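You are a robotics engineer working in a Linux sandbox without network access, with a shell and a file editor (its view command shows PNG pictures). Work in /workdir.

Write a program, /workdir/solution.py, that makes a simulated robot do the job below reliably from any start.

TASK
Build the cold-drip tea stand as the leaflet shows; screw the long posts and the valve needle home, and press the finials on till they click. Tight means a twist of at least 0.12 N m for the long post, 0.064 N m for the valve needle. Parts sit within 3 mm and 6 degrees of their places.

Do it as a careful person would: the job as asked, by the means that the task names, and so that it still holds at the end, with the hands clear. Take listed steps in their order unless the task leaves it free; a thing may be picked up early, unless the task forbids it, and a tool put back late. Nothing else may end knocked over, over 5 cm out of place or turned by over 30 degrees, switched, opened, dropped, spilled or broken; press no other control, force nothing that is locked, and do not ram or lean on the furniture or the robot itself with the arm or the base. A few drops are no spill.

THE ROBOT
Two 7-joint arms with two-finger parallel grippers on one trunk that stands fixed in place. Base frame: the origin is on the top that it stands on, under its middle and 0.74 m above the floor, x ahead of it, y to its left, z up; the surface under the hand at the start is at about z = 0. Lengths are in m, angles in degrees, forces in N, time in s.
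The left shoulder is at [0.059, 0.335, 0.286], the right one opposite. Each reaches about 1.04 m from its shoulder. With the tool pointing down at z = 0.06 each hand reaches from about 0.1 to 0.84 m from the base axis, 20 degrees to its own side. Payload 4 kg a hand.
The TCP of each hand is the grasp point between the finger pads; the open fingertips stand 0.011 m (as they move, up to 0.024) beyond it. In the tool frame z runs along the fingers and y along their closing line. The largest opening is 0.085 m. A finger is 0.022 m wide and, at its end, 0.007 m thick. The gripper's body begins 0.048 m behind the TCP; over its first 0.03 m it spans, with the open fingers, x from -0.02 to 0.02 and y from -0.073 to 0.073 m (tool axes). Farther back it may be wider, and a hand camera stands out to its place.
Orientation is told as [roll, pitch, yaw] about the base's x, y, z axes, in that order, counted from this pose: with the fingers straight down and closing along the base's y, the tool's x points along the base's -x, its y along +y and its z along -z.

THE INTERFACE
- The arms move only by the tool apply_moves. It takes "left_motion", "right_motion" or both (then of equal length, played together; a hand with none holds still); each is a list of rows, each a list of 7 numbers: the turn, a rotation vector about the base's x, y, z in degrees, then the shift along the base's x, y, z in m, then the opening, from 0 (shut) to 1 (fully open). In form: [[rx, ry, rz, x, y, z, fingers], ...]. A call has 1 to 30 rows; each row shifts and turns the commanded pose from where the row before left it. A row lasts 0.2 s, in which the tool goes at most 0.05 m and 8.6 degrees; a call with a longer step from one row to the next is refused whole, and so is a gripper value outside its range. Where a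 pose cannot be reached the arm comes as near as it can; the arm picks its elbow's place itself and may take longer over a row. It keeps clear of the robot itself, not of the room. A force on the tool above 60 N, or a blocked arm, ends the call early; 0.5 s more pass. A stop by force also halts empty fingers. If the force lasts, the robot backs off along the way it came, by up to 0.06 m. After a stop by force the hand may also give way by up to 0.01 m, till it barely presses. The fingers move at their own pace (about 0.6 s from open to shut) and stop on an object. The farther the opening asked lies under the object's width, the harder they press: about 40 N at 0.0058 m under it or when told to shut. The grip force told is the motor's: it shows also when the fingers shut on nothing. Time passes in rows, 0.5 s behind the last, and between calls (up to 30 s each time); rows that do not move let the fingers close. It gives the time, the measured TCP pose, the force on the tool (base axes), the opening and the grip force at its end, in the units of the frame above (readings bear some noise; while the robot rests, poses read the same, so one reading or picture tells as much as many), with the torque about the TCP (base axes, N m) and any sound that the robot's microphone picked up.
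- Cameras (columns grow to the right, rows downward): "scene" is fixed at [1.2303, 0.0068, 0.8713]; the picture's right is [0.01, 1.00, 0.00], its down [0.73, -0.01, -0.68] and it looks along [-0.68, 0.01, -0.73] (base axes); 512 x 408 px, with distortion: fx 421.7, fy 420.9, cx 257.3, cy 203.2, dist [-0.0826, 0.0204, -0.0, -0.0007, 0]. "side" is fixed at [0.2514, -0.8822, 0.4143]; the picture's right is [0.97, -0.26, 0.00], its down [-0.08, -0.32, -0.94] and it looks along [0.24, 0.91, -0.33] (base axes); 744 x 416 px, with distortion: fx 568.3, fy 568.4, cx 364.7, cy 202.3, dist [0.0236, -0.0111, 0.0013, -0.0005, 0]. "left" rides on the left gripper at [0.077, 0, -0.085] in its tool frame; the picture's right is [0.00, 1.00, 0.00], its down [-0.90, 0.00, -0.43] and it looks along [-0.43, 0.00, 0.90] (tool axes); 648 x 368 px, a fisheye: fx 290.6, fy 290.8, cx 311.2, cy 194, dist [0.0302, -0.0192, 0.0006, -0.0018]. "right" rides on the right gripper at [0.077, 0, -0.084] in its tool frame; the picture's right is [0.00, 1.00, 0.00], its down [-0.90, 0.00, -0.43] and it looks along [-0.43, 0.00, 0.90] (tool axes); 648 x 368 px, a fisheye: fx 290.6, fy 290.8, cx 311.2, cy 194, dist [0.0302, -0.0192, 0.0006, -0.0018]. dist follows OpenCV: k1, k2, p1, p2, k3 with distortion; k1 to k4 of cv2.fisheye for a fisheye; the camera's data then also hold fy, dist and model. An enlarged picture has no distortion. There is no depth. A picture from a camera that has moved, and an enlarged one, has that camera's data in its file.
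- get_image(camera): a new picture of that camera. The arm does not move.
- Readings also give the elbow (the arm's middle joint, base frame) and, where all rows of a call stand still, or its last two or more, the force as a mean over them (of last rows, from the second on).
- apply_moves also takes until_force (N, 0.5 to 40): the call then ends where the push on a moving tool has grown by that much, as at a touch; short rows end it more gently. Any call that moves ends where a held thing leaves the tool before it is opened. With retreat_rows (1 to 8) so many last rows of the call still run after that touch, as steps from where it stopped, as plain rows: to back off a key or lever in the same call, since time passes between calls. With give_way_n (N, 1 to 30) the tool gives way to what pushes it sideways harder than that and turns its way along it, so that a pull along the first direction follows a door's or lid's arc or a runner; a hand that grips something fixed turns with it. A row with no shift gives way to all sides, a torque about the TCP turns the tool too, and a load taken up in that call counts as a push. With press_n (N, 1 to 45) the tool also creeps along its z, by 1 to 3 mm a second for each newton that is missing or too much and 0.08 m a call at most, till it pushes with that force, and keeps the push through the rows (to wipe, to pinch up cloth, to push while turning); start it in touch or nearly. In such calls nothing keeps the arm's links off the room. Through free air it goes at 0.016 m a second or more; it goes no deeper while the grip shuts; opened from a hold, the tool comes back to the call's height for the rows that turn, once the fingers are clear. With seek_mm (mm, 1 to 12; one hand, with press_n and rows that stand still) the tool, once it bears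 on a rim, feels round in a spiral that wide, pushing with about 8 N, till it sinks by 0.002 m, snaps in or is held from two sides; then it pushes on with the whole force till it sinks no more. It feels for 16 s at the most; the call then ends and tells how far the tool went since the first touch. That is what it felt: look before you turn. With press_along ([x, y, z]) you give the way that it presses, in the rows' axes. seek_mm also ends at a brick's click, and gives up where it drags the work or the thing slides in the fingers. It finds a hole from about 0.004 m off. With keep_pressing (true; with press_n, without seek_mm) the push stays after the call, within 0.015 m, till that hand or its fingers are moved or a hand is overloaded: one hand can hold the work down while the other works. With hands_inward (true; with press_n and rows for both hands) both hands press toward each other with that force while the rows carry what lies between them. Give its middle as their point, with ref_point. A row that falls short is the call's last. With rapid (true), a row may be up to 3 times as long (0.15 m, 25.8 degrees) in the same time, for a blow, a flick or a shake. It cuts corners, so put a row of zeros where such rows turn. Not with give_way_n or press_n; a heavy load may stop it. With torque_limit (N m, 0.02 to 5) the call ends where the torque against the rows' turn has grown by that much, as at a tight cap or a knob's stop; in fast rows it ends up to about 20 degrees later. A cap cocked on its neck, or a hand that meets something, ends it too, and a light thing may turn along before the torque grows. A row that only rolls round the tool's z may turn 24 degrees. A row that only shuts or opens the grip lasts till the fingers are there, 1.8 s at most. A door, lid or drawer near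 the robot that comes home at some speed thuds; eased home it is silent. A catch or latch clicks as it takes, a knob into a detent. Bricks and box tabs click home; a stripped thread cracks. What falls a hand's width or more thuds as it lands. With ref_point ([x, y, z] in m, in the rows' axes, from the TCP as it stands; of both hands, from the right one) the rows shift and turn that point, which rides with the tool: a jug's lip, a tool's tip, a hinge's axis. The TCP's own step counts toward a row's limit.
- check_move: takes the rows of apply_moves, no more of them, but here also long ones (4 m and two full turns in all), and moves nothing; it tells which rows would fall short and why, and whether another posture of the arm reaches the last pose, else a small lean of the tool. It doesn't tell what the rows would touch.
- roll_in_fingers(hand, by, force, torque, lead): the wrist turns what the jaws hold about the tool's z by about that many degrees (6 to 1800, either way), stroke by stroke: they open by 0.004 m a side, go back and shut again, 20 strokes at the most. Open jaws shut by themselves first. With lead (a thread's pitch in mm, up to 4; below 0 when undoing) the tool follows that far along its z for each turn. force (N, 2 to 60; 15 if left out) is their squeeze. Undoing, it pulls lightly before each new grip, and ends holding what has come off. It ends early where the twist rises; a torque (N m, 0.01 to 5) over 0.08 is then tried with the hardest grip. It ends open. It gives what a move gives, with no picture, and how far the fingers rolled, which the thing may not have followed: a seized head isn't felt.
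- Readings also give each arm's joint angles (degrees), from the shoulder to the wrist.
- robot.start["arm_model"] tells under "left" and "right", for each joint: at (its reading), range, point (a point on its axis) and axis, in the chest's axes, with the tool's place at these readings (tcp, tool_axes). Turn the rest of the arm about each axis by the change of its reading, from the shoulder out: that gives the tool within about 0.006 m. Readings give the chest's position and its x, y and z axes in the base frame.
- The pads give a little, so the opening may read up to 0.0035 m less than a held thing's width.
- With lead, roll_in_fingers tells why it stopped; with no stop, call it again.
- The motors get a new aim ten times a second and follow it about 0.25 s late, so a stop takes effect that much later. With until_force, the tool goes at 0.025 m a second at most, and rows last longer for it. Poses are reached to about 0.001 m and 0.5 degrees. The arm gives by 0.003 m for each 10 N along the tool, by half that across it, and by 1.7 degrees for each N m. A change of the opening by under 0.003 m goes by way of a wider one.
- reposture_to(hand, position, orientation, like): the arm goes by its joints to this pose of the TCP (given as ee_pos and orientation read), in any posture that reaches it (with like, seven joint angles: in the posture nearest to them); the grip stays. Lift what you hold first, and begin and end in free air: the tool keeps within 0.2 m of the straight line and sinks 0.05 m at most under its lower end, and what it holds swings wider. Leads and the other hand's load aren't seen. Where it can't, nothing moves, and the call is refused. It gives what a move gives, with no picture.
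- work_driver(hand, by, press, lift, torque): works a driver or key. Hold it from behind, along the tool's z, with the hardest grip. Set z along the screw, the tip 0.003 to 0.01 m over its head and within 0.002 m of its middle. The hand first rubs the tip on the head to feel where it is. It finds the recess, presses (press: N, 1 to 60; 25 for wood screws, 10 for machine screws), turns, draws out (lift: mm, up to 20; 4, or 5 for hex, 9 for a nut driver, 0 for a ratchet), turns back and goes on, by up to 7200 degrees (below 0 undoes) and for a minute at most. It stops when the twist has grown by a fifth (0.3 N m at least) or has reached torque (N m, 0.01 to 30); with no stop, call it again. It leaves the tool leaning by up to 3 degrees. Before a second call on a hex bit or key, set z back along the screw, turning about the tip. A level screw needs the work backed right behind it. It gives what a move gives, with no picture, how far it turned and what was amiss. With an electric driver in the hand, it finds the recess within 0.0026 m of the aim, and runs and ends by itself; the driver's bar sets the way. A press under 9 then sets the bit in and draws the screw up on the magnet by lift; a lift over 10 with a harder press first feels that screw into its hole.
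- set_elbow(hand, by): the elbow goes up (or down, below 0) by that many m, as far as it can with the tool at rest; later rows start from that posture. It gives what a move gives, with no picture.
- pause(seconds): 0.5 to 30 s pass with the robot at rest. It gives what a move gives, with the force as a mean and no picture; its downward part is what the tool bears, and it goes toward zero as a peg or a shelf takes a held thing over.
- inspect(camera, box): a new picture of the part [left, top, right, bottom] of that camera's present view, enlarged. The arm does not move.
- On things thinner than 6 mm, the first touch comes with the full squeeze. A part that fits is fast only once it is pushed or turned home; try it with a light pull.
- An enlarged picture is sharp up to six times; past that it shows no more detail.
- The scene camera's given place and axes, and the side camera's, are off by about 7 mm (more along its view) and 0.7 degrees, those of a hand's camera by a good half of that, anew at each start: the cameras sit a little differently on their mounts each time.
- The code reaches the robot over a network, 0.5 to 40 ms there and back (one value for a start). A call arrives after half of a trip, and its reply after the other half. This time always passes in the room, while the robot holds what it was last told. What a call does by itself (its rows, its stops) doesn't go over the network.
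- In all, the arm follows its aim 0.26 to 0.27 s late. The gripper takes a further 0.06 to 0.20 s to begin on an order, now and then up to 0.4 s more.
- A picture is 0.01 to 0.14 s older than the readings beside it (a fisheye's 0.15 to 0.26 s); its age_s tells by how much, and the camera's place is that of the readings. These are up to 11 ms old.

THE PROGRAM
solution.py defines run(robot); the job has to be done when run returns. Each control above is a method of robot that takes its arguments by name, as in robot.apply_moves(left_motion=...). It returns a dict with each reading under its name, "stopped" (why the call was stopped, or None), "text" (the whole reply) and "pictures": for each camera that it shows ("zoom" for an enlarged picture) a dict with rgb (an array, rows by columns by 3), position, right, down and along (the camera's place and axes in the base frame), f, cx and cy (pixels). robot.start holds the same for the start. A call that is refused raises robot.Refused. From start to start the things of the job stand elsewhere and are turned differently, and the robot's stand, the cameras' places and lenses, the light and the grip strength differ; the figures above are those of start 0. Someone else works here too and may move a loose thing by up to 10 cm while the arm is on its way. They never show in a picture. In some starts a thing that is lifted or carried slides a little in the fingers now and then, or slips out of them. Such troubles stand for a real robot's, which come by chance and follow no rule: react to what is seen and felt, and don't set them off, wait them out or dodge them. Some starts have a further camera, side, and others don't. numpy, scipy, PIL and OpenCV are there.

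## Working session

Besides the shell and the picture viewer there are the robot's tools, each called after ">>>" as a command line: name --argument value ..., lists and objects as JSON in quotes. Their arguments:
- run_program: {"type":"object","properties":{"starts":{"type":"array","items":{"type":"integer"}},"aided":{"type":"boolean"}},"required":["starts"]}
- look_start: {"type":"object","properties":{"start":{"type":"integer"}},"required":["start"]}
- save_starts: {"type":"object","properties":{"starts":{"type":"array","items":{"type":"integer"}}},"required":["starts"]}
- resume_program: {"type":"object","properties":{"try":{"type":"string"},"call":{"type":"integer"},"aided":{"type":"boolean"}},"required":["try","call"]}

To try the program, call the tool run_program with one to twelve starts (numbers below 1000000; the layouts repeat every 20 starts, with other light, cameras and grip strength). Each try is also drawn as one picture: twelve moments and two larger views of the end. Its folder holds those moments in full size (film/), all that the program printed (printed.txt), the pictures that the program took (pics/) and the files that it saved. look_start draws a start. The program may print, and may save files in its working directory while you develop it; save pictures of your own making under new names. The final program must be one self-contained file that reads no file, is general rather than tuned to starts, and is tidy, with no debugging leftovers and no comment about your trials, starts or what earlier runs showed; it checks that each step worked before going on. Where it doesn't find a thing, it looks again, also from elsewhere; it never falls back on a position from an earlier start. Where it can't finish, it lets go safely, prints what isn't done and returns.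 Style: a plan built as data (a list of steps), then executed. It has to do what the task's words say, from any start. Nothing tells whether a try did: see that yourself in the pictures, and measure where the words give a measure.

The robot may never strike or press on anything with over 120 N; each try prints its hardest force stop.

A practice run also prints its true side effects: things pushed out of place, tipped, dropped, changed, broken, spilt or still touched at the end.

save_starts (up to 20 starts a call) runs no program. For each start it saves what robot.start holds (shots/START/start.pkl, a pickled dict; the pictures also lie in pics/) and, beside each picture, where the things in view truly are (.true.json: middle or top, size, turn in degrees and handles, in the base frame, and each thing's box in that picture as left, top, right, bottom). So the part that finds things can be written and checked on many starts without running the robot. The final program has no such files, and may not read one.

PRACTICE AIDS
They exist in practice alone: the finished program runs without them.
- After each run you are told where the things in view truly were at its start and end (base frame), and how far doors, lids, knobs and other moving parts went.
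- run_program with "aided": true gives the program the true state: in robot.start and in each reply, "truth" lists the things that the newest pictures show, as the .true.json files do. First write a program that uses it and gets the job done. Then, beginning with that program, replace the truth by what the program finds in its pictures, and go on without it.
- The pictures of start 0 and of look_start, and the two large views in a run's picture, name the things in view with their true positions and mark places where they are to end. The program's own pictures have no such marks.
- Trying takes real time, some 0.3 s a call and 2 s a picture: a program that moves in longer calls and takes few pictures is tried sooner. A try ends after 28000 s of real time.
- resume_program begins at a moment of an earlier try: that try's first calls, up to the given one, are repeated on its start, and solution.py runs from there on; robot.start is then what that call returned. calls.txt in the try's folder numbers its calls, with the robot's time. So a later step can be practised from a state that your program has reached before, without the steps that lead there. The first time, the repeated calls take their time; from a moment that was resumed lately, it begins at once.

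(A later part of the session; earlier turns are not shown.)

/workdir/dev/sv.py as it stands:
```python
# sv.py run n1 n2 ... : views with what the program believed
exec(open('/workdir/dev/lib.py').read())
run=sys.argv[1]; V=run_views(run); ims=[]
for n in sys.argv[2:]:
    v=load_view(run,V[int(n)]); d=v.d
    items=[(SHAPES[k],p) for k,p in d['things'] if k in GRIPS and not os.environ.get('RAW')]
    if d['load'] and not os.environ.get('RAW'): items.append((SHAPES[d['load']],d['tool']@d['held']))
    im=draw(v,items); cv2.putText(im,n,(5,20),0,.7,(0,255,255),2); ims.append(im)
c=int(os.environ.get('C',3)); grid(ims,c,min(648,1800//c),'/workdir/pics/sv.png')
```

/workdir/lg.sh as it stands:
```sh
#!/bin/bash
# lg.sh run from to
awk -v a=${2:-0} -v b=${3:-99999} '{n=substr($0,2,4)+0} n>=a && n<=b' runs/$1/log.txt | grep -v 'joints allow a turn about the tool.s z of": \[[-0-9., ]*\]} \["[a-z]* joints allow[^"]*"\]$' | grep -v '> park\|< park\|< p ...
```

```bash
cd /workdir && grep -n "carry_out finial\|carry_out tank" runs/018_start133/log.txt; a=$(grep "> carry_out finial" runs/018_start133/log.txt | head -1 | cut -c2-5); b=$(grep "> carry_out tank" runs/018_start133/log.txt | head -1 | cut -c2-5); W=200 ./lg.sh 018_start133 $a $b | grep -v " fit \|repos\|look " | head -80
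```

```text
742:[ 371  683.7] > carry_out finial@75,206
804:[ 402  734.2] > carry_out finial@-75,206
877:[ 440  799.4] > carry_out tank@0,197
[ 371 683.7] < measure_seat job(st2 m0 t0) view371 (485.9,51.6,206.0 h45.1) = (486.2,50.6,206.0 h45.1)
[ 371 683.7] < check_fit = None
[ 371 683.7] truth stand shelf [-0.6 1.5 -0. ] yaw 45.0 tilt 0 z [0.206, 0.216]
[ 371 683.7] < carry_out = True cpu1.4
[ 371 683.7] > carry_out finial@75,206
[ 371 683.7] > fetch job(st0 m0 t0)
[ 371 683.7] > study finial(569.9,-197.7,0.0 h-0.1)s0.79
[ 373 686.9] apply L n11 d[ 62.4 -227.9 -170.5] -> [ 520.5 -205.7 120.4] [ 14.9 -0.4 -135.3] w70.1 g0 F[0.3 1.2 0.9] Tz0.01 
[ 376 688.9] apply L n7 d[28. -9.8 8. ] -> [ 548.9 -213.6 129.5] [ 10.4 -10.6 -91.4] w70.1 g0 F[ 0.1 -0.7 0.4] Tz0.03 
[ 379 695.6] apply L n30 d[35.1 36.4 -1.8] -> [ 584.6 -178. 125.6] [-14.7 -2.1 36.1] w70.1 g0 F[-0.1 0.1 0.5] Tz0.02 
[ 380 697.2] apply L n5 d[ 4.7 4.9 -0.2] -> [ 588.5 -173.7 124.4] [-11.6 -9.3 5.5] w70.1 g0 F[ 0. -0.8 0.1] Tz0.05 
[ 381 697.2] < study = None
[ 381 697.2] found finial(569.4,-197.8,0.0 h-0.1)s0.87 tilt0
[ 381 697.2] truth brass finial [-0.4 0.8 0.1] yaw -127.0 tilt 0 z [0.0, 0.02]
[ 381 697.2] < choose_grasp [finial(569.4,-197.8,0.0 h-0.1)s0.87] list7 list24 0.022 = [right,finial(569.4,-197.8,0.0 h-0.1)s0.87,Grasp(t10 o40 held(-2.7,0.0,29.4 z=(0.174,0.000,-0.985) h180.0))] cpu2
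[ 381 697.2] > pick right finial(569.4,-197.8,0.0 h-0.1)s0.87 Grasp(t10 o40 held(-2.7,0.0,29.4 z=(0.174,0.000,-0.985) h180.0))
[ 383 706.5] apply L n30 d[-116.7 628.2 267.5] -> [471.8 453.7 392.9] [ 0. -0.1 -162.8] w70.1 g0 F[-0.5 -0.2 -0.6] Tz-0.01 
[ 386 711.7] apply R n14 d[ 95.5 259.7 -299. ] -> [ 566.8 -197. 93.8] [ 0.2 9.9 141.9] w40.2 g0 F[0.3 0.1 0.4] Tz0.01 
[ 387 711.7] < confirm right finial(569.4,-197.8,0.0 h-0.1)s0.87 = True
[ 387 711.7] truth brass finial [-1.1 1.4 0.2] yaw -127.0 tilt 0 z [0.0, 0.02]
[ 388 715.0] apply R n13 d[ 1.4 0.1 -64.3] {'until_force': 4.0} -> [ 568.8 -195.3 30. ] [ -0.2 10.2 142.2] w40.2 g0 F[-0.2 0.2 -0.2] Tz0.01 
[ 389 716.3] apply R n2 d[0. 0. 0.] -> [ 568.8 -195.2 30.2] [ -0.2 10.2 142.2] w21.6 g21 F[0.3 0. 1.1] Tz0.01 
[ 390 718.5] apply R n8 d[ 0. 0. 65.] -> [ 569.1 -194.9 94.2] [ -0.2 10.2 142.2] w21.6 g21 F[0.6 0.9 0. ] Tz0.01 
[ 390 718.5] > insert job(st0 m0 t0)
[ 392 722.5] apply R n16 d[-67.4 277.4 174. ] -> [502.1 81.8 268.5] [ -0.2 10.3 -149.9] w21.6 g21 F[-0.3 0.4 -0.2] Tz0.00 
[ 393 722.5] held (-2.2,-0.0,31.7 z=(0.176,-0.004,-0.984) h-179.7)
[ 393 722.5] truth brass finial [-2.1 -0.7 2.2] yaw -59.0 tilt 0 z [0.238, 0.259]
[ 393 722.5] < hover right list24 0.022 = [(538.8,104.3,216.0 h-149.9),view393]
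[ 393 722.5] < measure_seat job(st0 m1 t0) view393 (505.1,83.7,236.9 z=(-0.002,-0.001,1.000) h-150.2) = (538.5,105.0,216.0 h45.0)
[ 394 724.9] apply R n8 d[33.5 21.3 1.1] {'until_force': 4.0} -> [535.6 102.8 269.6] [ -0.1 10.2 -149.9] w21.6 g21 F[-0.2 -0.4 0.4] Tz-0.03 
[ 395 726.1] apply R n3 d[ 0. 0.3 -10. ] {'until_force': 4.0} -> [535.1 103.9 259.3] [ -0.1 10.2 -149.9] w21.6 g21 F[-0.4 0.3 -0.1] Tz0.00 
[ 396 728.2] apply R n8 d[ 0.3 -0.4 -15.9] {'until_force': 4.0} -> [536.5 104.2 246.5] [ -0.2 10. -149.9] w21.6 g22 F[1.2 0.9 2.9] Tz0.00 
[ 396 728.2] extra {'heard': 'snap'} ['heard: snap']
[ 397 729.6] apply R n3 d[ 0. 0. -4.] {'until_force': 4.0} -> [536. 103.8 246.4] [ -0.2 10.2 -149.9] w21.6 g21 F[-0.2 0.1 1.2] Tz0.01 STOP  3 (right hand)
[ 397 729.6] < insert = None
[ 397 729.6] > click_home job(st2 m0 t0)
[ 397 729.6] < click_home = None
[ 397 729.6] > check_fit job(st4 m0 t0)
[ 398 731.1] apply R n2 d[0.4 0.7 3.2] -> [535.6 104.9 249.4] [ -0.2 10.2 -149.9] w34.0 g0 F[ 0.6 -0.3 0.2] Tz0.00 
[ 399 733.0] apply R n7 d[ 0. 0. 56.3] -> [536.4 103.3 305.2] [ -0.2 10.1 -149.9] w34.0 g0 F[-0.5 0.1 -0.2] Tz0.00 
[ 401 734.2] apply R n3 d[-33. -18.2 5.5] -> [502.6 84.5 311.9] [ -0.1 -0.1 -149.9] w34.0 g0 F[ 0. -0.4 -0.6] Tz0.01 
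[ 402 734.2] < measure_seat job(st4 m0 t0) view402 (538.0,105.1,216.0 h45.0) = (538.5,105.2,216.0 h45.2)
[ 402 734.2] < check_fit = None
[ 402 734.2] truth brass finial [0. 0. 0.1] yaw -59.0 tilt 0 z [0.216, 0.236]
[ 402 734.2] < carry_out = True cpu3.8
[ 402 734.2] > carry_out finial@-75,206
[ 402 734.2] > fetch job(st0 m0 t0)
[ 402 734.2] > study finial(299.0,-284.4,0.0 h-0.0)s0.47
[ 404 738.4] apply R n16 d[-207.8 -382.7 -181.1] -> [ 294.8 -298.6 129.2] [ -4.8 -14.3 -149.2] w34.0 g0 F[ 0.3 -0.3 0.3] Tz0.01 
[ 407 741.5] apply R n12 d[ 11.2 -25.2 -4.3] -> [ 307. -322.6 126. ] [ -0.1 -0.1 -79.9] w34.0 g0 F[-0.4 0.2 0.5] Tz-0.03 
[ 410 743.5] apply R n7 d[24.8 15.3 -1.1] -> [ 330.4 -307.4 124.1] [ -0.1 0.1 -34.8] w34.0 g0 F[-0.2 -0.2 0. ] Tz-0.01 
[ 411 743.5] < study = None cpu6.4
[ 411 743.5] found finial(302.6,-284.0,5.1 z=(-0.491,-0.015,0.871) h179.9)s0.67 tilt29
[ 411 743.5] truth brass finial [0.2 1.2 6.3] yaw -15.0 tilt 0 z [0.01, 0.03]
[ 411 743.5] < choose_grasp [finial(302.6,-284.0,5.1 z=(-0.491,-0.015,0.871) h179.9)s0.67] list7 list24 0.022 = [left,finial(302.6,-284.0,5.1 z=(-0.491,-0.015,0.871) h179.9)s0.67,Grasp(t-30 o40 held(6
[ 411 743.5] > pick left finial(302.6,-284.0,5.1 z=(-0.491,-0.015,0.871) h179.9)s0.67 Grasp(t-30 o40 held(6.7,0.0,31.3 z=(-0.500,0.000,-0.866) h180.0))
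[ 413 757.9] apply R n25 d[ 141.3 -147.1 267.8] -> [ 471.1 -454.2 391.7] [ 0.1 0. 163.1] w34.0 g0 F[-0.4 -0.2 0.1] Tz0.02 
[ 415 763.3] apply L n24 d[-175.9 -738.4 -290.3] -> [ 295.4 -285. 102.6] [ -0.2 -0.6 -178.1] w39.9 g0 F[-0.6 -0.6 -0.1] Tz0.04 
[ 416 763.3] < confirm left finial(302.6,-284.0,5.1 z=(-0.491,-0.015,0.871) h179.9)s0.67 = True
[ 416 763.3] truth brass finial [1.7 1.2 6.3] yaw -15.0 tilt 0 z [0.01, 0.03]
[ 417 767.0] apply L n15 d[ -0.4 0.7 -66.1] {'until_force': 4.0} -> [ 295.3 -282.8 36.5] [ -0.1 -1.1 -178.1] w39.9 g0 F[ 0.7 -0.1 0.8] Tz-0.02 
[ 418 768.6] apply L n2 d[0. 0. 0.] -> [ 295.3 -282.8 36.4] [ -0.1 -1.1 -178.1] w21.9 g21 F[-0.7 -0.2 -0.3] Tz-0.03 
[ 419 770.7] apply L n8 d[ 0. 0. 65.] -> [ 295.7 -282.8 102.9] [ -0.1 -1.1 -178.1] w21.9 g21 F[-0.1 0.3 0. ] Tz0.02 
[ 419 770.7] > insert job(st0 m0 t0)
[ 421 775.8] apply L n22 d[144.4 252.8 165.3] -> [441.2 -28.8 265.5] [ 0.2 -30.2 -75.3] w21.9 g21 F[-0.3 -0.3 0.2] Tz-0.01 
[ 422 775.8] held (9.2,0.4,36.0 z=(-0.497,-0.001,-0.868) h-179.9)
[ 422 775.8] truth brass finial [-1.2 4.4 10.4] yaw 86.0 tilt 28 z [0.235, 0.265]
[ 424 777.0] apply L n2 d[-1.5 -1.4 8.3] -> [438.9 -30.3 273.5] [ 0.2 -29.6 -74.4] w21.9 g21 F[-0.4 -0.3 -0.3] Tz-0.01 
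[ 425 777.0] held (9.2,0.5,36.0 z=(-0.497,-0.001,-0.868) h-179.9)
[ 425 777.0] truth brass finial [-2.1 4.6 10.5] yaw 86.0 tilt 28 z [0.243, 0.273]
[ 425 777.0] < hover left list24 0.022 = [(432.1,-1.1,216.0 h-74.8),view425]
[ 425 777.0] < measure_seat job(st0 m1 t0) view425 (442.2,-39.6,237.7 z=(-0.003,-0.004,1.000) h-74.4) = (433.5,-2.3,216.0 h45.3)
[ 426 779.4] apply L n8 d[-8.6 37.4 0.3] {'until_force': 4.0} -> [429.5 6.4 275.3] [ -0.4 -29.7 -74.2] w21.9 g21 F[0.2 0.4 0.3] Tz0.01 
[ 427 780.6] apply L n3 d[ 0.8 0.7 -11.5] {'until_force': 4.0} -> [429.9 6.9 262.9] [ 0.1 -30.1 -74.4] w21.9 g21 F[-0.5 -0.1 -0.6] Tz0.00 
[ 428 782.7] apply L n8 d[ 0.2 0.1 -15.5] {'until_force': 4.0} -> [430.3 7.5 248.1] [ 0.2 -30.1 -74.5] w21.9 g21 F[ 0.1 -0.3 -0.8] Tz-0.01 
[ 429 783.9] apply L n3 d[ 0. 0. -4.] {'until_force': 4.0} -> [430.6 7.4 245.6] [ 0.2 -30.1 -74.5] w21.9 g20 F[0.8 0. 3.5] Tz0.00 
[ 429 783.9] < insert = None
[ 429 783.9] > click_home job(st2 m0 t0)
[ 430 785.4] apply L n5 d[0. 0. 0.] {'press_n': 12} -> [430.6 6.3 242.3] [ 0.3 -30.4 -74.6] w21.9 g21 F[-2. -0.5 10.5] Tz0.00 
[ 431 787.0] apply L n5 d[0. 0. 0.] {'press_n': 25} -> [431.2 5.6 242.1] [ 0.4 -30.7 -74.6] w21.9 g21 F[-4.4 2.3 25.7] Tz0.02 
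```

```bash
cd /workdir && for r in runs/018_*; do echo "$r $(grep 'press_n' $r/log.txt | grep torque_limit | sed -e 's/.*F\[//; s/\].*//' | awk '{s=sqrt($1*$1+$2*$2); if(s>m)m=s; t+=s; n++} END{if(n)printf "n %d mean %.1f max %.1f", n, t/n, m}')  $(grep 'truth brass finial' $r/log.txt | grep 'z \[0.2' | sed -e 's/.*truth brass finial//' | tr -s ' ' | tr '\n' ';' | cut -c1-400)"; done
```

```text
runs/018_start123 n 16 mean 3.0 max 7.8  
runs/018_start124 n 23 mean 2.0 max 5.6   [ 1.3 -0.3 0.5] yaw 37.0 tilt 1 z [0.237, 0.257]; [0.9 0.7 0.1] yaw 37.0 tilt 0 z [0.216, 0.236]; [3.4 3. 0.7] yaw -128.0 tilt 1 z [0.235, 0.255]; [0.4 0. 0.1] yaw -130.0 tilt 0 z [0.216, 0.236];
runs/018_start125 n 23 mean 1.3 max 3.1   [ 0.6 -0.4 -0. ] yaw 89.0 tilt 0 z [0.237, 0.257]; [ 0.4 -1.1 0.1] yaw 89.0 tilt 0 z [0.216, 0.236]; [-0.1 0.7 0.5] yaw 85.0 tilt 0 z [0.237, 0.257]; [ 0.4 -0.6 0.2] yaw 85.0 tilt 0 z [0.216, 0.236];
runs/018_start127   
runs/018_start129 n 23 mean 2.0 max 5.5   [ 0.5 -0.3 -0.7] yaw -57.0 tilt 0 z [0.237, 0.258]; [ 0.4 -0.1 0.2] yaw -57.0 tilt 0 z [0.216, 0.236]; [ 0.3 -0.1 -0.4] yaw -138.0 tilt 1 z [0.239, 0.259]; [-0.4 0.8 0.1] yaw -138.0 tilt 0 z [0.216, 0.236];
runs/018_start130 n 23 mean 2.2 max 5.8   [ 1.3 1.4 -0.2] yaw 174.0 tilt 0 z [0.238, 0.258]; [-0.3 0.7 0.2] yaw 174.0 tilt 0 z [0.216, 0.236]; [-0.2 1. -0.9] yaw 113.0 tilt 0 z [0.236, 0.256]; [-0.9 1.9 0.2] yaw 112.0 tilt 0 z [0.216, 0.236];
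runs/018_start131 n 16 mean 3.8 max 6.7  
runs/018_start133 n 23 mean 2.0 max 5.8   [-2.1 -0.7 2.2] yaw -59.0 tilt 0 z [0.238, 0.259]; [0. 0. 0.1] yaw -59.0 tilt 0 z [0.216, 0.236]; [-1.2 4.4 10.4] yaw 86.0 tilt 28 z [0.235, 0.265]; [-2.1 4.6 10.5] yaw 86.0 tilt 28 z [0.243, 0.273]; [-0.3 0.2 2.2] yaw 89.0 tilt 0 z [0.218, 0.238];
runs/018_start135 n 23 mean 2.1 max 6.6   [ 1.5 -0.4 -0.3] yaw -100.0 tilt 0 z [0.239, 0.259]; [0.6 0. 0.2] yaw -100.0 tilt 0 z [0.216, 0.236]; [-0. -1. -0.1] yaw 105.0 tilt 0 z [0.238, 0.258]; [ 0.5 -0.8 0.2] yaw 105.0 tilt 0 z [0.216, 0.236];
runs/018_start139 n 16 mean 2.1 max 5.0   [-0.5 -0.3 -0. ] yaw 146.0 tilt 0 z [0.237, 0.258]; [-0.3 -0.5 0.1] yaw 146.0 tilt 0 z [0.216, 0.236];
```

```bash
cd /workdir && W=200 ./lg.sh 018_start133 429 440 | grep -v "repos" | head -40; RAW=1 C=4 python3 dev/sv.py 018_start133 405 408 411 416 422 425; python3 - <<'E'
import json,glob
E
```

```text
[ 429 783.9] apply L n3 d[ 0. 0. -4.] {'until_force': 4.0} -> [430.6 7.4 245.6] [ 0.2 -30.1 -74.5] w21.9 g20 F[0.8 0. 3.5] Tz0.00 
[ 429 783.9] < insert = None
[ 429 783.9] > click_home job(st2 m0 t0)
[ 430 785.4] apply L n5 d[0. 0. 0.] {'press_n': 12} -> [430.6 6.3 242.3] [ 0.3 -30.4 -74.6] w21.9 g21 F[-2. -0.5 10.5] Tz0.00 
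[ 431 787.0] apply L n5 d[0. 0. 0.] {'press_n': 25} -> [431.2 5.6 242.1] [ 0.4 -30.7 -74.6] w21.9 g21 F[-4.4 2.3 25.7] Tz0.02 
[ 432 788.5] apply L n5 d[0. 0. 0.] {'press_n': 40} -> [431.7 5.2 241.9] [ 0.5 -31.2 -74.8] w21.9 g21 F[-6. 3.3 41.6] Tz-0.06 
[ 433 789.7] apply L n3 d[ 1.4 -1.9 14.6] -> [431.8 5.3 242.3] [ 0.3 -31.3 -74.9] w21.9 g22 F[-4.9 1.8 17.8] Tz0.01 
[ 434 792.6] apply L n12 d[ 0. 0. 22.] {'until_force': 6} -> [430.9 5.6 254.6] [ 0.7 -31.4 -74.8] w21.9 g21 F[ 0.5 0.2 -1.2] Tz0.00 
[ 435 793.4] apply L n1 d[-0.8 0.4 -9.3] -> [430.7 5.5 245.5] [ 0.7 -31.5 -74.8] w21.9 g20 F[ 0.6 0.1 -1.2] Tz-0.02 
[ 435 793.4] < click_home = None
[ 435 793.4] > check_fit job(st4 m0 t0)
[ 436 794.9] apply L n2 d[-0.2 -0.1 -9.1] -> [432.7 6.1 241.5] [ 1.1 -31.7 -74.9] w34.7 g0 F[0.9 1.8 7.2] Tz-0.04 
[ 437 797.0] apply L n8 d[ 0. 0. 64.2] -> [430.2 6.1 301.3] [ 0.8 -31.5 -74.8] w33.8 g0 F[ 0.9 -1.2 0. ] Tz0.00 
[ 439 799.4] apply L n9 d[ -3.4 -46.9 9.4] -> [427.7 -42.5 310.2] [ 0. -0.2 -99.5] w33.8 g0 F[-1.1 0.2 0.3] Tz0.02 
[ 440 799.4] look left [434. -1. 236.] r110 dist169 f402
[ 440 799.4] fit measure_stand q0.82 d [-1.4 0.4 -0.1] rot [-0. -0. 0.2]
[ 440 799.4] fit measure_seat q0.00 d [0. 0. 0.] rot [ 0. 0. -0.]
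[ 440 799.4] < measure_seat job(st4 m0 t0) view440 (433.6,-1.4,216.0 h45.3) = (432.4,-2.1,216.0 h45.5)
[ 440 799.4] fit check_fit q0.96 d [ 0.9 -0.1 -0.1] rot [-0.4 0.5 -0. ]
[ 440 799.4] < check_fit = None
[ 440 799.4] truth brass finial [-0.3 0.2 2.2] yaw 89.0 tilt 0 z [0.218, 0.238]
[ 440 799.4] < carry_out = True cpu10.1
[ 440 799.4] > carry_out tank@0,197
[ 440 799.4] > fetch job(st0 m0 t0)
[ 440 799.4] < choose_grasp [tank(744.1,294.2,10.0 h0.0)s0.51] list7 list24 0.042 = [left,tank(744.1,294.2,10.0 h0.0)s0.51,Grasp(t-10 o74 held(10.4,0.0,65.2 z=(-0.174,0.000,-0.985) h180.0))] cpu1.3
[ 440 799.4] > pick left tank(744.1,294.2,10.0 h0.0)s0.51 Grasp(t-10 o74 held(10.4,0.0,65.2 z=(-0.174,0.000,-0.985) h180.0))
```

View /workdir/pics/sv.png

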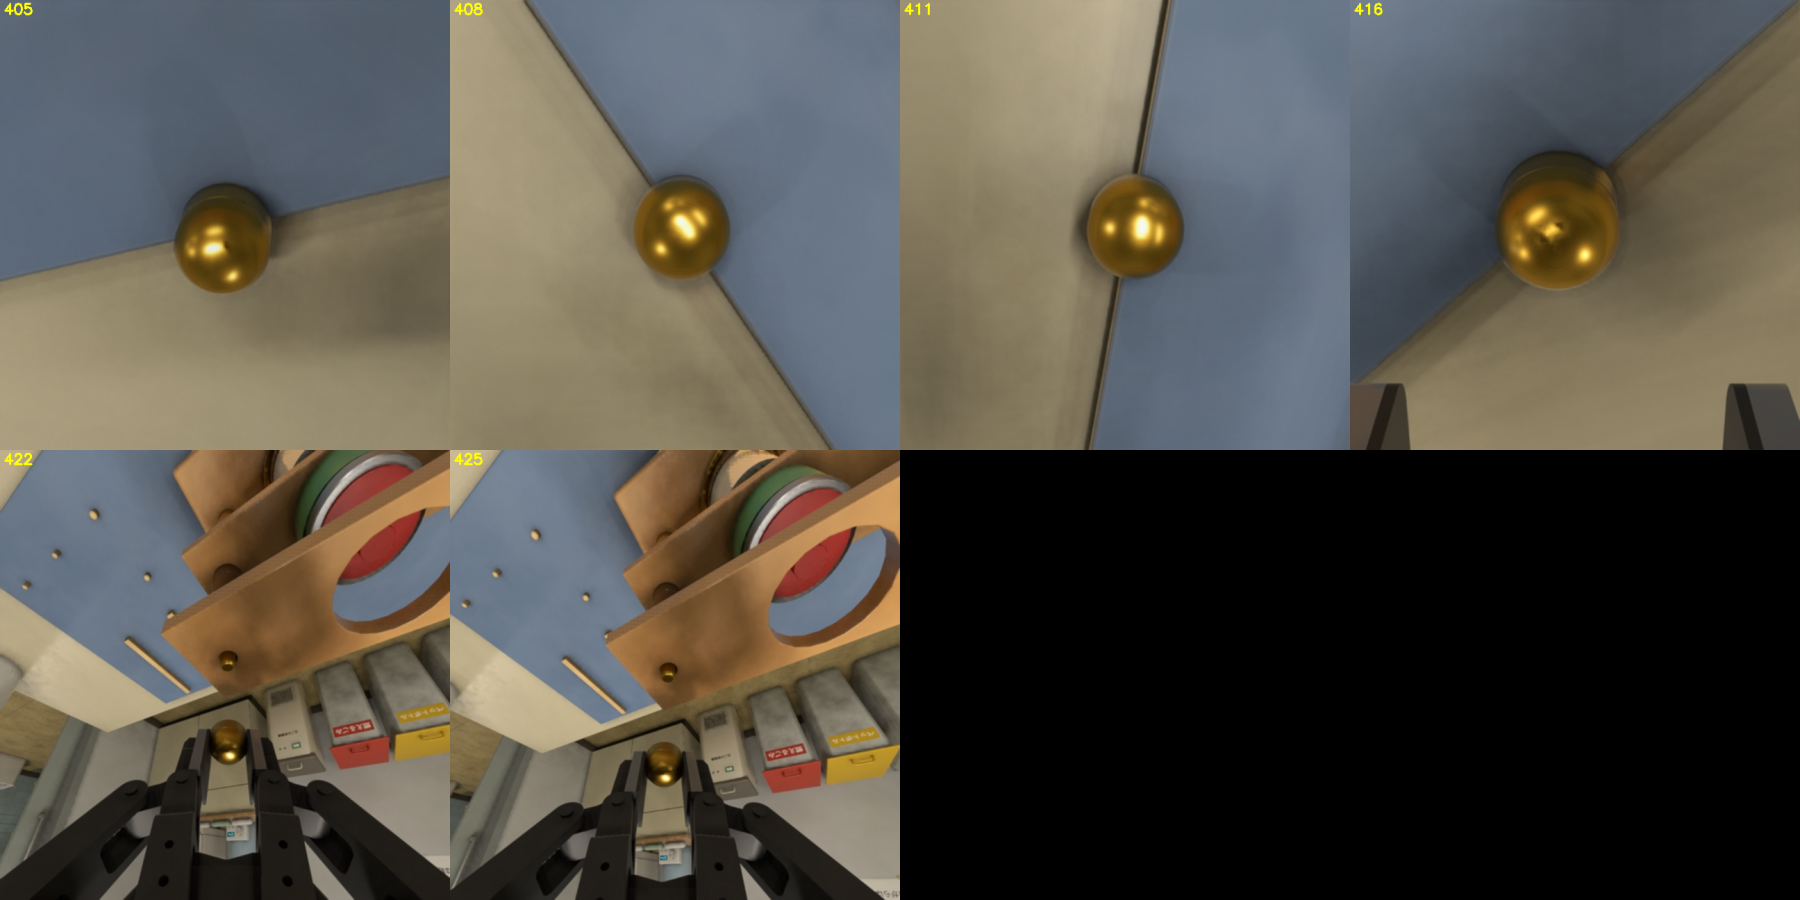

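```bash
cd /workdir && cat dev/studies.py dev/t27.py dev/t28.py
```

```text
# labelled studies from runs: list of dict(run,name,views(n),truth)
import re
def studies(pattern='017_start*',name=None):
    out=[]
    for path in sorted(glob.glob(f'/workdir/runs/{pattern}/log.txt')):
        run=path.split('/')[-2]; cur=None
        for l in open(path):
            m=re.match(r'\[ *(\d+) +[\d.]+\] +(.*)',l)
            if not m: continue
            n,t=int(m[1]),m[2]
            if t.startswith('> study'):
                mm=re.match(r'> study ([a-z ]+)\((.*?),(.*?),(.*?) z=\((.*?)\)',t); cur=dict(run=run,name=mm[1],views=[],at=np.array([float(x) for x in mm.groups()[1:4]])*MM)
            elif cur is not None and t.startswith('look'):
                cur['views'].append(n); cur['spot']=np.array([float(x) for x in re.search(r'\[(.*?)\]',t)[1].split()])*MM
            elif cur is not None and t.startswith('found'):
                if cur['views'] and (not name or cur['name']==name): out.append(cur)
                cur=None
    return out
_RV={}
def study_views(s):
    if s['run'] not in _RV: _RV[s['run']]=run_views(s['run'])
    vs=[load_view(s['run'],_RV[s['run']][n]) for n in s['views']]
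    T=[t for v in vs for t in (v.d['truth']['things'] if isinstance(v.d['truth'],dict) else v.d['truth']) if NAMES.get(t['name'])==s['name']]
    T=[t for t in T if np.linalg.norm(np.array(t['centre'])-s['spot'])<0.05]
    s['truth']=min(T,key=lambda t:np.linalg.norm(np.array(t['centre'])-s['spot'])) if T else None
    return vs
def crop(v,point,half,items=(),size=300):
    uv=v.project(point); r=half*v.focal/np.linalg.norm(v.eye-point); k=size/(2*r)
    im=cv2.warpAffine(v.image[:,:,::-1],np.float32([[k,0,size/2-k*uv[0]],[0,k,size/2-k*uv[1]]]),(size,size),flags=cv2.INTER_CUBIC)
    for shape,place in items:
        for p in edges_in_view(v,shape,place).pixel: cv2.circle(im,tuple(np.round(((p-uv)*k+size/2)*16).astype(int)),12,(255,0,255),-1,cv2.LINE_AA,4)
    return im
exec(open('/workdir/dev/lib.py').read()); exec(open('/workdir/dev/studies.py').read())
import time
TABLES={}
def table_of(run):
    if run not in TABLES:
        D=list(run_views(run).values()); last={d['hand']:d for d in D[:18]}
        TABLES[run]=Table([load_view(run,dict(d,mount=last[d['hand']]['mount'],mat=last[d['hand']]['mat'])) for d in D[:6]])
    return TABLES[run]
S=studies(sys.argv[1]+'_start*',name=sys.argv[2] if len(sys.argv)>2 and sys.argv[2]!='all' else None)
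pick=[int(a) for a in sys.argv[3:]]
for k,s in enumerate(S):
    if pick and k not in pick: continue
    vs=study_views(s); t=s['truth']; t0=time.time(); spot=s['spot'][:2]
    d=vs[-1].d; things=[Thing(n,p) for n,p in d['things'] if n in GRIPS]
    things=[x for x in things if not (x.name==s['name'] and np.linalg.norm(x.middle-s['spot'])<0.003)]
    built=things[len(things)-d['built']:] if d['built'] else []
    search=Search(vs,table_of(s['run']),spot-0.04,spot+0.04,0.002,[(b.shape,b.pose) for b in built])
    for x in things: search.claim(x)
    place,score=search.study(s['name']) if hasattr(search,'study') else search.find(s['name'],count=12,reach=0.008,enough=0.85)
    if place is None: print(k,s['run'][-3:],s['views'][0],s['name'],'NONE',t and t['tilt']); continue
    tilt=angle(place[:3,2],UP); e=np.linalg.norm(apply(place,SHAPES[s['name']].middle)-t['centre'])*1000 if t else -1
    bad=(not t and score>SURE) or t and (e>3 or abs(tilt-t['tilt'])>6 or score<SURE)
    print(k,s['run'][-3:],s['views'][0],s['name'],f"s{score:.2f} e{e:.1f} T{tilt:.0f}/{t and t['tilt']} {time.time()-t0:.1f}s",'BAD' if bad else '',flush=True)
# all hypotheses of a study
exec(open('/workdir/dev/t27.py').read().split("S=studies")[0])
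S=studies(sys.argv[1]+'_start*',name=sys.argv[2]); ims=[]
for k in map(int,sys.argv[3:]):
    s=S[k]; vs=study_views(s); t=s['truth']; spot=s['spot'][:2]; name=s['name']; shape=SHAPES[name]
    d=vs[-1].d; things=[Thing(n,p) for n,p in d['things'] if n in GRIPS]
    things=[x for x in things if not (x.name==s['name'] and np.linalg.norm(x.middle-s['spot'])<0.003)]
    built=things[len(things)-d['built']:] if d['built'] else []
    search=Search(vs,table_of(s['run']),spot-0.04,spot+0.04,0.002,[(b.shape,b.pose) for b in built])
    for x in things: search.claim(x)
    maps={look: search.maps(look) for look in shape.swatches}
    R=[]; t0=time.time()
    peaks=list(search.colour_peaks(name,maps))[::4]
    for sc,sp,un,place in peaks:
        for p,floor,level,u in search.rests(name,sp,un,place):
            p,q=search.refine(shape,p,floor,level,vs,0.008)
            R.append((q,angle(place[:3,2],UP),p))
    R.sort(key=lambda r:-r[0])
    print(k,s['run'],len(vs),'views, true tilt',t['tilt'],t['foot_top_z'],f'{time.time()-t0:.1f}s')
    for cls in (0,30,90,158,180):
        q,_,p=[r for r in R if abs(r[1]-cls)<2][0]
        print(f"   T{cls}: q{q:.2f} ->T{angle(p[:3,2],UP):.0f} az{np.degrees(np.arctan2(p[1,2],p[0,2])):.0f} e{(apply(p,shape.middle)-t['centre'])*1000}")
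    ims+=[crop(v,np.array(t['centre']),0.018,size=230) for v in (vs*3)[:3]]+[crop(v,np.array(t['centre']),0.018,[(shape,R[0][2])],size=230) for v in (vs*3)[:3]]
grid(ims,6,230,'pics/sv.png')
```

```bash
cd /workdir && cat runs/018_start131/printed.txt | head; W=220 ./lg.sh 018_start131 296 306 | grep -v "repos\|^.\{12,16\} [a-z ]*(.*tilt" | head -40; for r in runs/018_*; do grep -B3 "SAY.*slipped" $r/log.txt | grep "apply" | sed -e 's/  */ /g' | cut -c1-260 | tail -n 20; done
```

```text
[215] beaker: it slipped out of the fingers
[295] beaker: it is not in its place
[301] beaker: the left arm did not get through (it fell short)
[382] beaker: it is not in its place
[463] beaker: it is not in its place
[550] beaker: it is not in its place
[631] beaker: it is not in its place
[631] Not done: beaker, shelf, dripper, strainer, spreader, short post, short post, shelf, finial, finial, tank, needle, lid
clock 1029 calls 633 cpu 183 mem 223
[ 297 553.3] apply L n10 d[-287.1 122.5 141.5] -> [160.1 178. 361.7] [ -0.1 0.2 179.8] w85.1 g0 F[0.4 0.2 0. ] Tz-0.02 
[ 298 553.3] look left [200. 180. 0.] r1000 dist450 f324
[ 300 555.5] apply L n8 d[259.9 2. -1.7] -> [419.7 185.2 353.3] [ 0.2 -0.3 -179.7] w85.1 g0 F[-0.6 0.1 -1.1] Tz-0.02 
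[ 301 556.2] apply L n1 d[-0.3 5.2 -6.7] -> [419.7 189.6 348.8] [ 0.3 -0.2 -179.7] w85.1 g0 F[ 0.2 0.8 -0.1] Tz0.00 
[ 301 556.2] < take_stock TROUBLE the left arm did not get through (it fell short)
[ 301 556.2] SAY beaker: the left arm did not get through (it fell short)
[ 301 556.2] > take_stock 
[ 303 558.4] apply L n8 d[-259.7 -5.2 6.7] -> [162. 183.5 355.1] [ 0.2 -0.1 -179.8] w85.1 g0 F[ 0.3 -0.1 -0.9] Tz0.00 
[ 304 558.4] look left [200. 180. 0.] r1000 dist444 f324
[ 306 560.6] apply L n8 d[258. -3.5 4.9] -> [420.5 180.2 362. ] [ -0.2 0. -179.9] w85.1 g0 F[0.7 0.5 0. ] Tz-0.02 
[ 429 784.3] apply L n18 d[370.1 256.9 172.4] -> [170.8 -51.7 241.6] [ 0.1 0.4 131.6] w0.0 g17 F[-1.6 1.2 0.1] Tz0.00 STOP stopped in row 7 (left hand): the held thing left the tool; the commanded pose is now the measured one
[ 378 678.9] apply R n9 d[ 0. 0. 65.] -> [ 442.6 -246.8 104.1] [ -0.2 0.1 -134.4] w0.1 g23 F[ 0.8 -0.3 -1.2] Tz0.00 STOP stopped in row 9 (right hand): the held thing left the tool; the commanded pose is now the measured one
[ 519 886.4] apply L n8 d[ 0. 0. 65.] -> [621.3 181.2 141.5] [ 0.4 0.1 106.6] w0.0 g24 F[-0.5 -0.5 0.3] Tz-0.01 STOP stopped in row 8 (left hand): the held thing left the tool; the commanded pose is now the measured one
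[ 233 480.5] apply R n14 d[-103.1 190.2 -19.1] -> [531.4 -71.7 206.4] [ -0.2 -0.4 177.2] w0.0 g20 F[0. 0.8 0.8] Tz-0.02 STOP stopped in row 7 (right hand): the held thing left the tool; the commanded pose is now the measured one
```

```bash
cd /workdir && grep -n -A3 "^30[01] " runs/018_start131/texts.txt | cut -c1-600; sed -n 296,304p runs/018_start131/calls.txt | cut -c1-300; W=250 ./lg.sh 018_start131 286 298 | grep apply; for r in runs/018_*; do grep "held thing left" $r/log.txt | sed -e 's/  */ /g' | cut -c1-170 | sed "s/^/${r: -3} /"; done
```

```text
296 550.8 s check_move
297 553.3 s apply_moves
298 553.3 s inspect
299 553.4 s check_move
300 555.5 s apply_moves
301 556.2 s apply_moves
302 556.3 s check_move
303 558.4 s apply_moves
304 558.4 s inspect
[ 286 541.3] apply L n6 d[ 0. 0. 46.2] -> [770.1 32.7 172.1] [ 14.7 2.7 -120.3] w85.1 g0 F[0.1 0.1 0. ] Tz-0.01 
[ 288 544.1] apply L n11 d[-303.3 -16.9 4.9] -> [466.2 14.9 177.2] [ 0.1 0.2 -120.4] w85.1 g0 F[-0.2 -1. -0.1] Tz0.01 
[ 291 546.2] apply L n7 d[30.9 -3.2 39.8] -> [497.6 13.3 215. ] [ -0.1 -0.2 -75.2] w85.1 g0 F[ 0.2 -0.5 0.5] Tz0.01 
[ 294 550.0] apply L n16 d[-50. 44.3 2. ] -> [447.1 57.5 218.5] [ 0. -0.2 169.7] w85.1 g0 F[-0.3 -0.2 0. ] Tz0.01 
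[ 297 553.3] apply L n10 d[-287.1 122.5 141.5] -> [160.1 178. 361.7] [ -0.1 0.2 179.8] w85.1 g0 F[0.4 0.2 0. ] Tz-0.02 
124 [ 256 502.7] apply L n15 d[-188.3 50.6 100.3] -> [556.1 -74.4 210.4] [ -0.1 0.1 -139.7] w0.0 g13 F[0.1 0.5 0. ] Tz-0.01 STOP stopped in row 8 (left hand): the held thing 
124 [ 429 784.3] apply L n18 d[370.1 256.9 172.4] -> [170.8 -51.7 241.6] [ 0.1 0.4 131.6] w0.0 g17 F[-1.6 1.2 0.1] Tz0.00 STOP stopped in row 7 (left hand): the held thing le
124 [ 566 1015.7] apply L n19 d[-337.3 -7. 175.4] -> [714.5 5.7 289.4] [ 0.3 20.1 154.1] w0.0 g16 F[-0.6 -1.1 0.3] Tz0.04 STOP stopped in row 8 (left hand): the held thing le
125 [ 378 678.9] apply R n9 d[ 0. 0. 65.] -> [ 442.6 -246.8 104.1] [ -0.2 0.1 -134.4] w0.1 g23 F[ 0.8 -0.3 -1.2] Tz0.00 STOP stopped in row 9 (right hand): the held thing lef
125 [ 519 886.4] apply L n8 d[ 0. 0. 65.] -> [621.3 181.2 141.5] [ 0.4 0.1 106.6] w0.0 g24 F[-0.5 -0.5 0.3] Tz-0.01 STOP stopped in row 8 (left hand): the held thing left the
129 [ 204 437.9] apply L n14 d[-203.8 32. -27.6] -> [686. 21. 179.4] [-0.2 -0.1 55.8] w0.0 g23 F[0.5 0.6 0.6] Tz-0.01 STOP stopped in row 4 (left hand): the held thing left t
131 [ 215 443.6] apply R n8 d[ 0. 0. 65.] -> [741.8 -36.2 126.3] [ -15.5 10.4 -168.8] w0.0 g31 F[-0.3 1. -0.4] Tz-0.01 STOP stopped in row 8 (right hand): the held thing left
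135 [ 281 559.4] apply L n1 d[ 2.4 -8.7 9.3] -> [654. 153. 79.5] [ 0.1 -0.1 -167.7] w0.2 g17 F[-0.1 0.4 0.3] Tz0.00 STOP stopped in row 1 (left hand): the held thing left the
139 [ 233 480.5] apply R n14 d[-103.1 190.2 -19.1] -> [531.4 -71.7 206.4] [ -0.2 -0.4 177.2] w0.0 g20 F[0. 0.8 0.8] Tz-0.02 STOP stopped in row 7 (right hand): the held thing
139 [ 491 908.6] apply L n26 d[ 43.5 -17.3 12.7] -> [352.9 -10. 128.1] [ -4.9 -67.7 34.9] w0.2 g21 F[ 0.3 -0.3 -0.3] Tz0.02 STOP stopped in row 26 (left hand): the held thing
```

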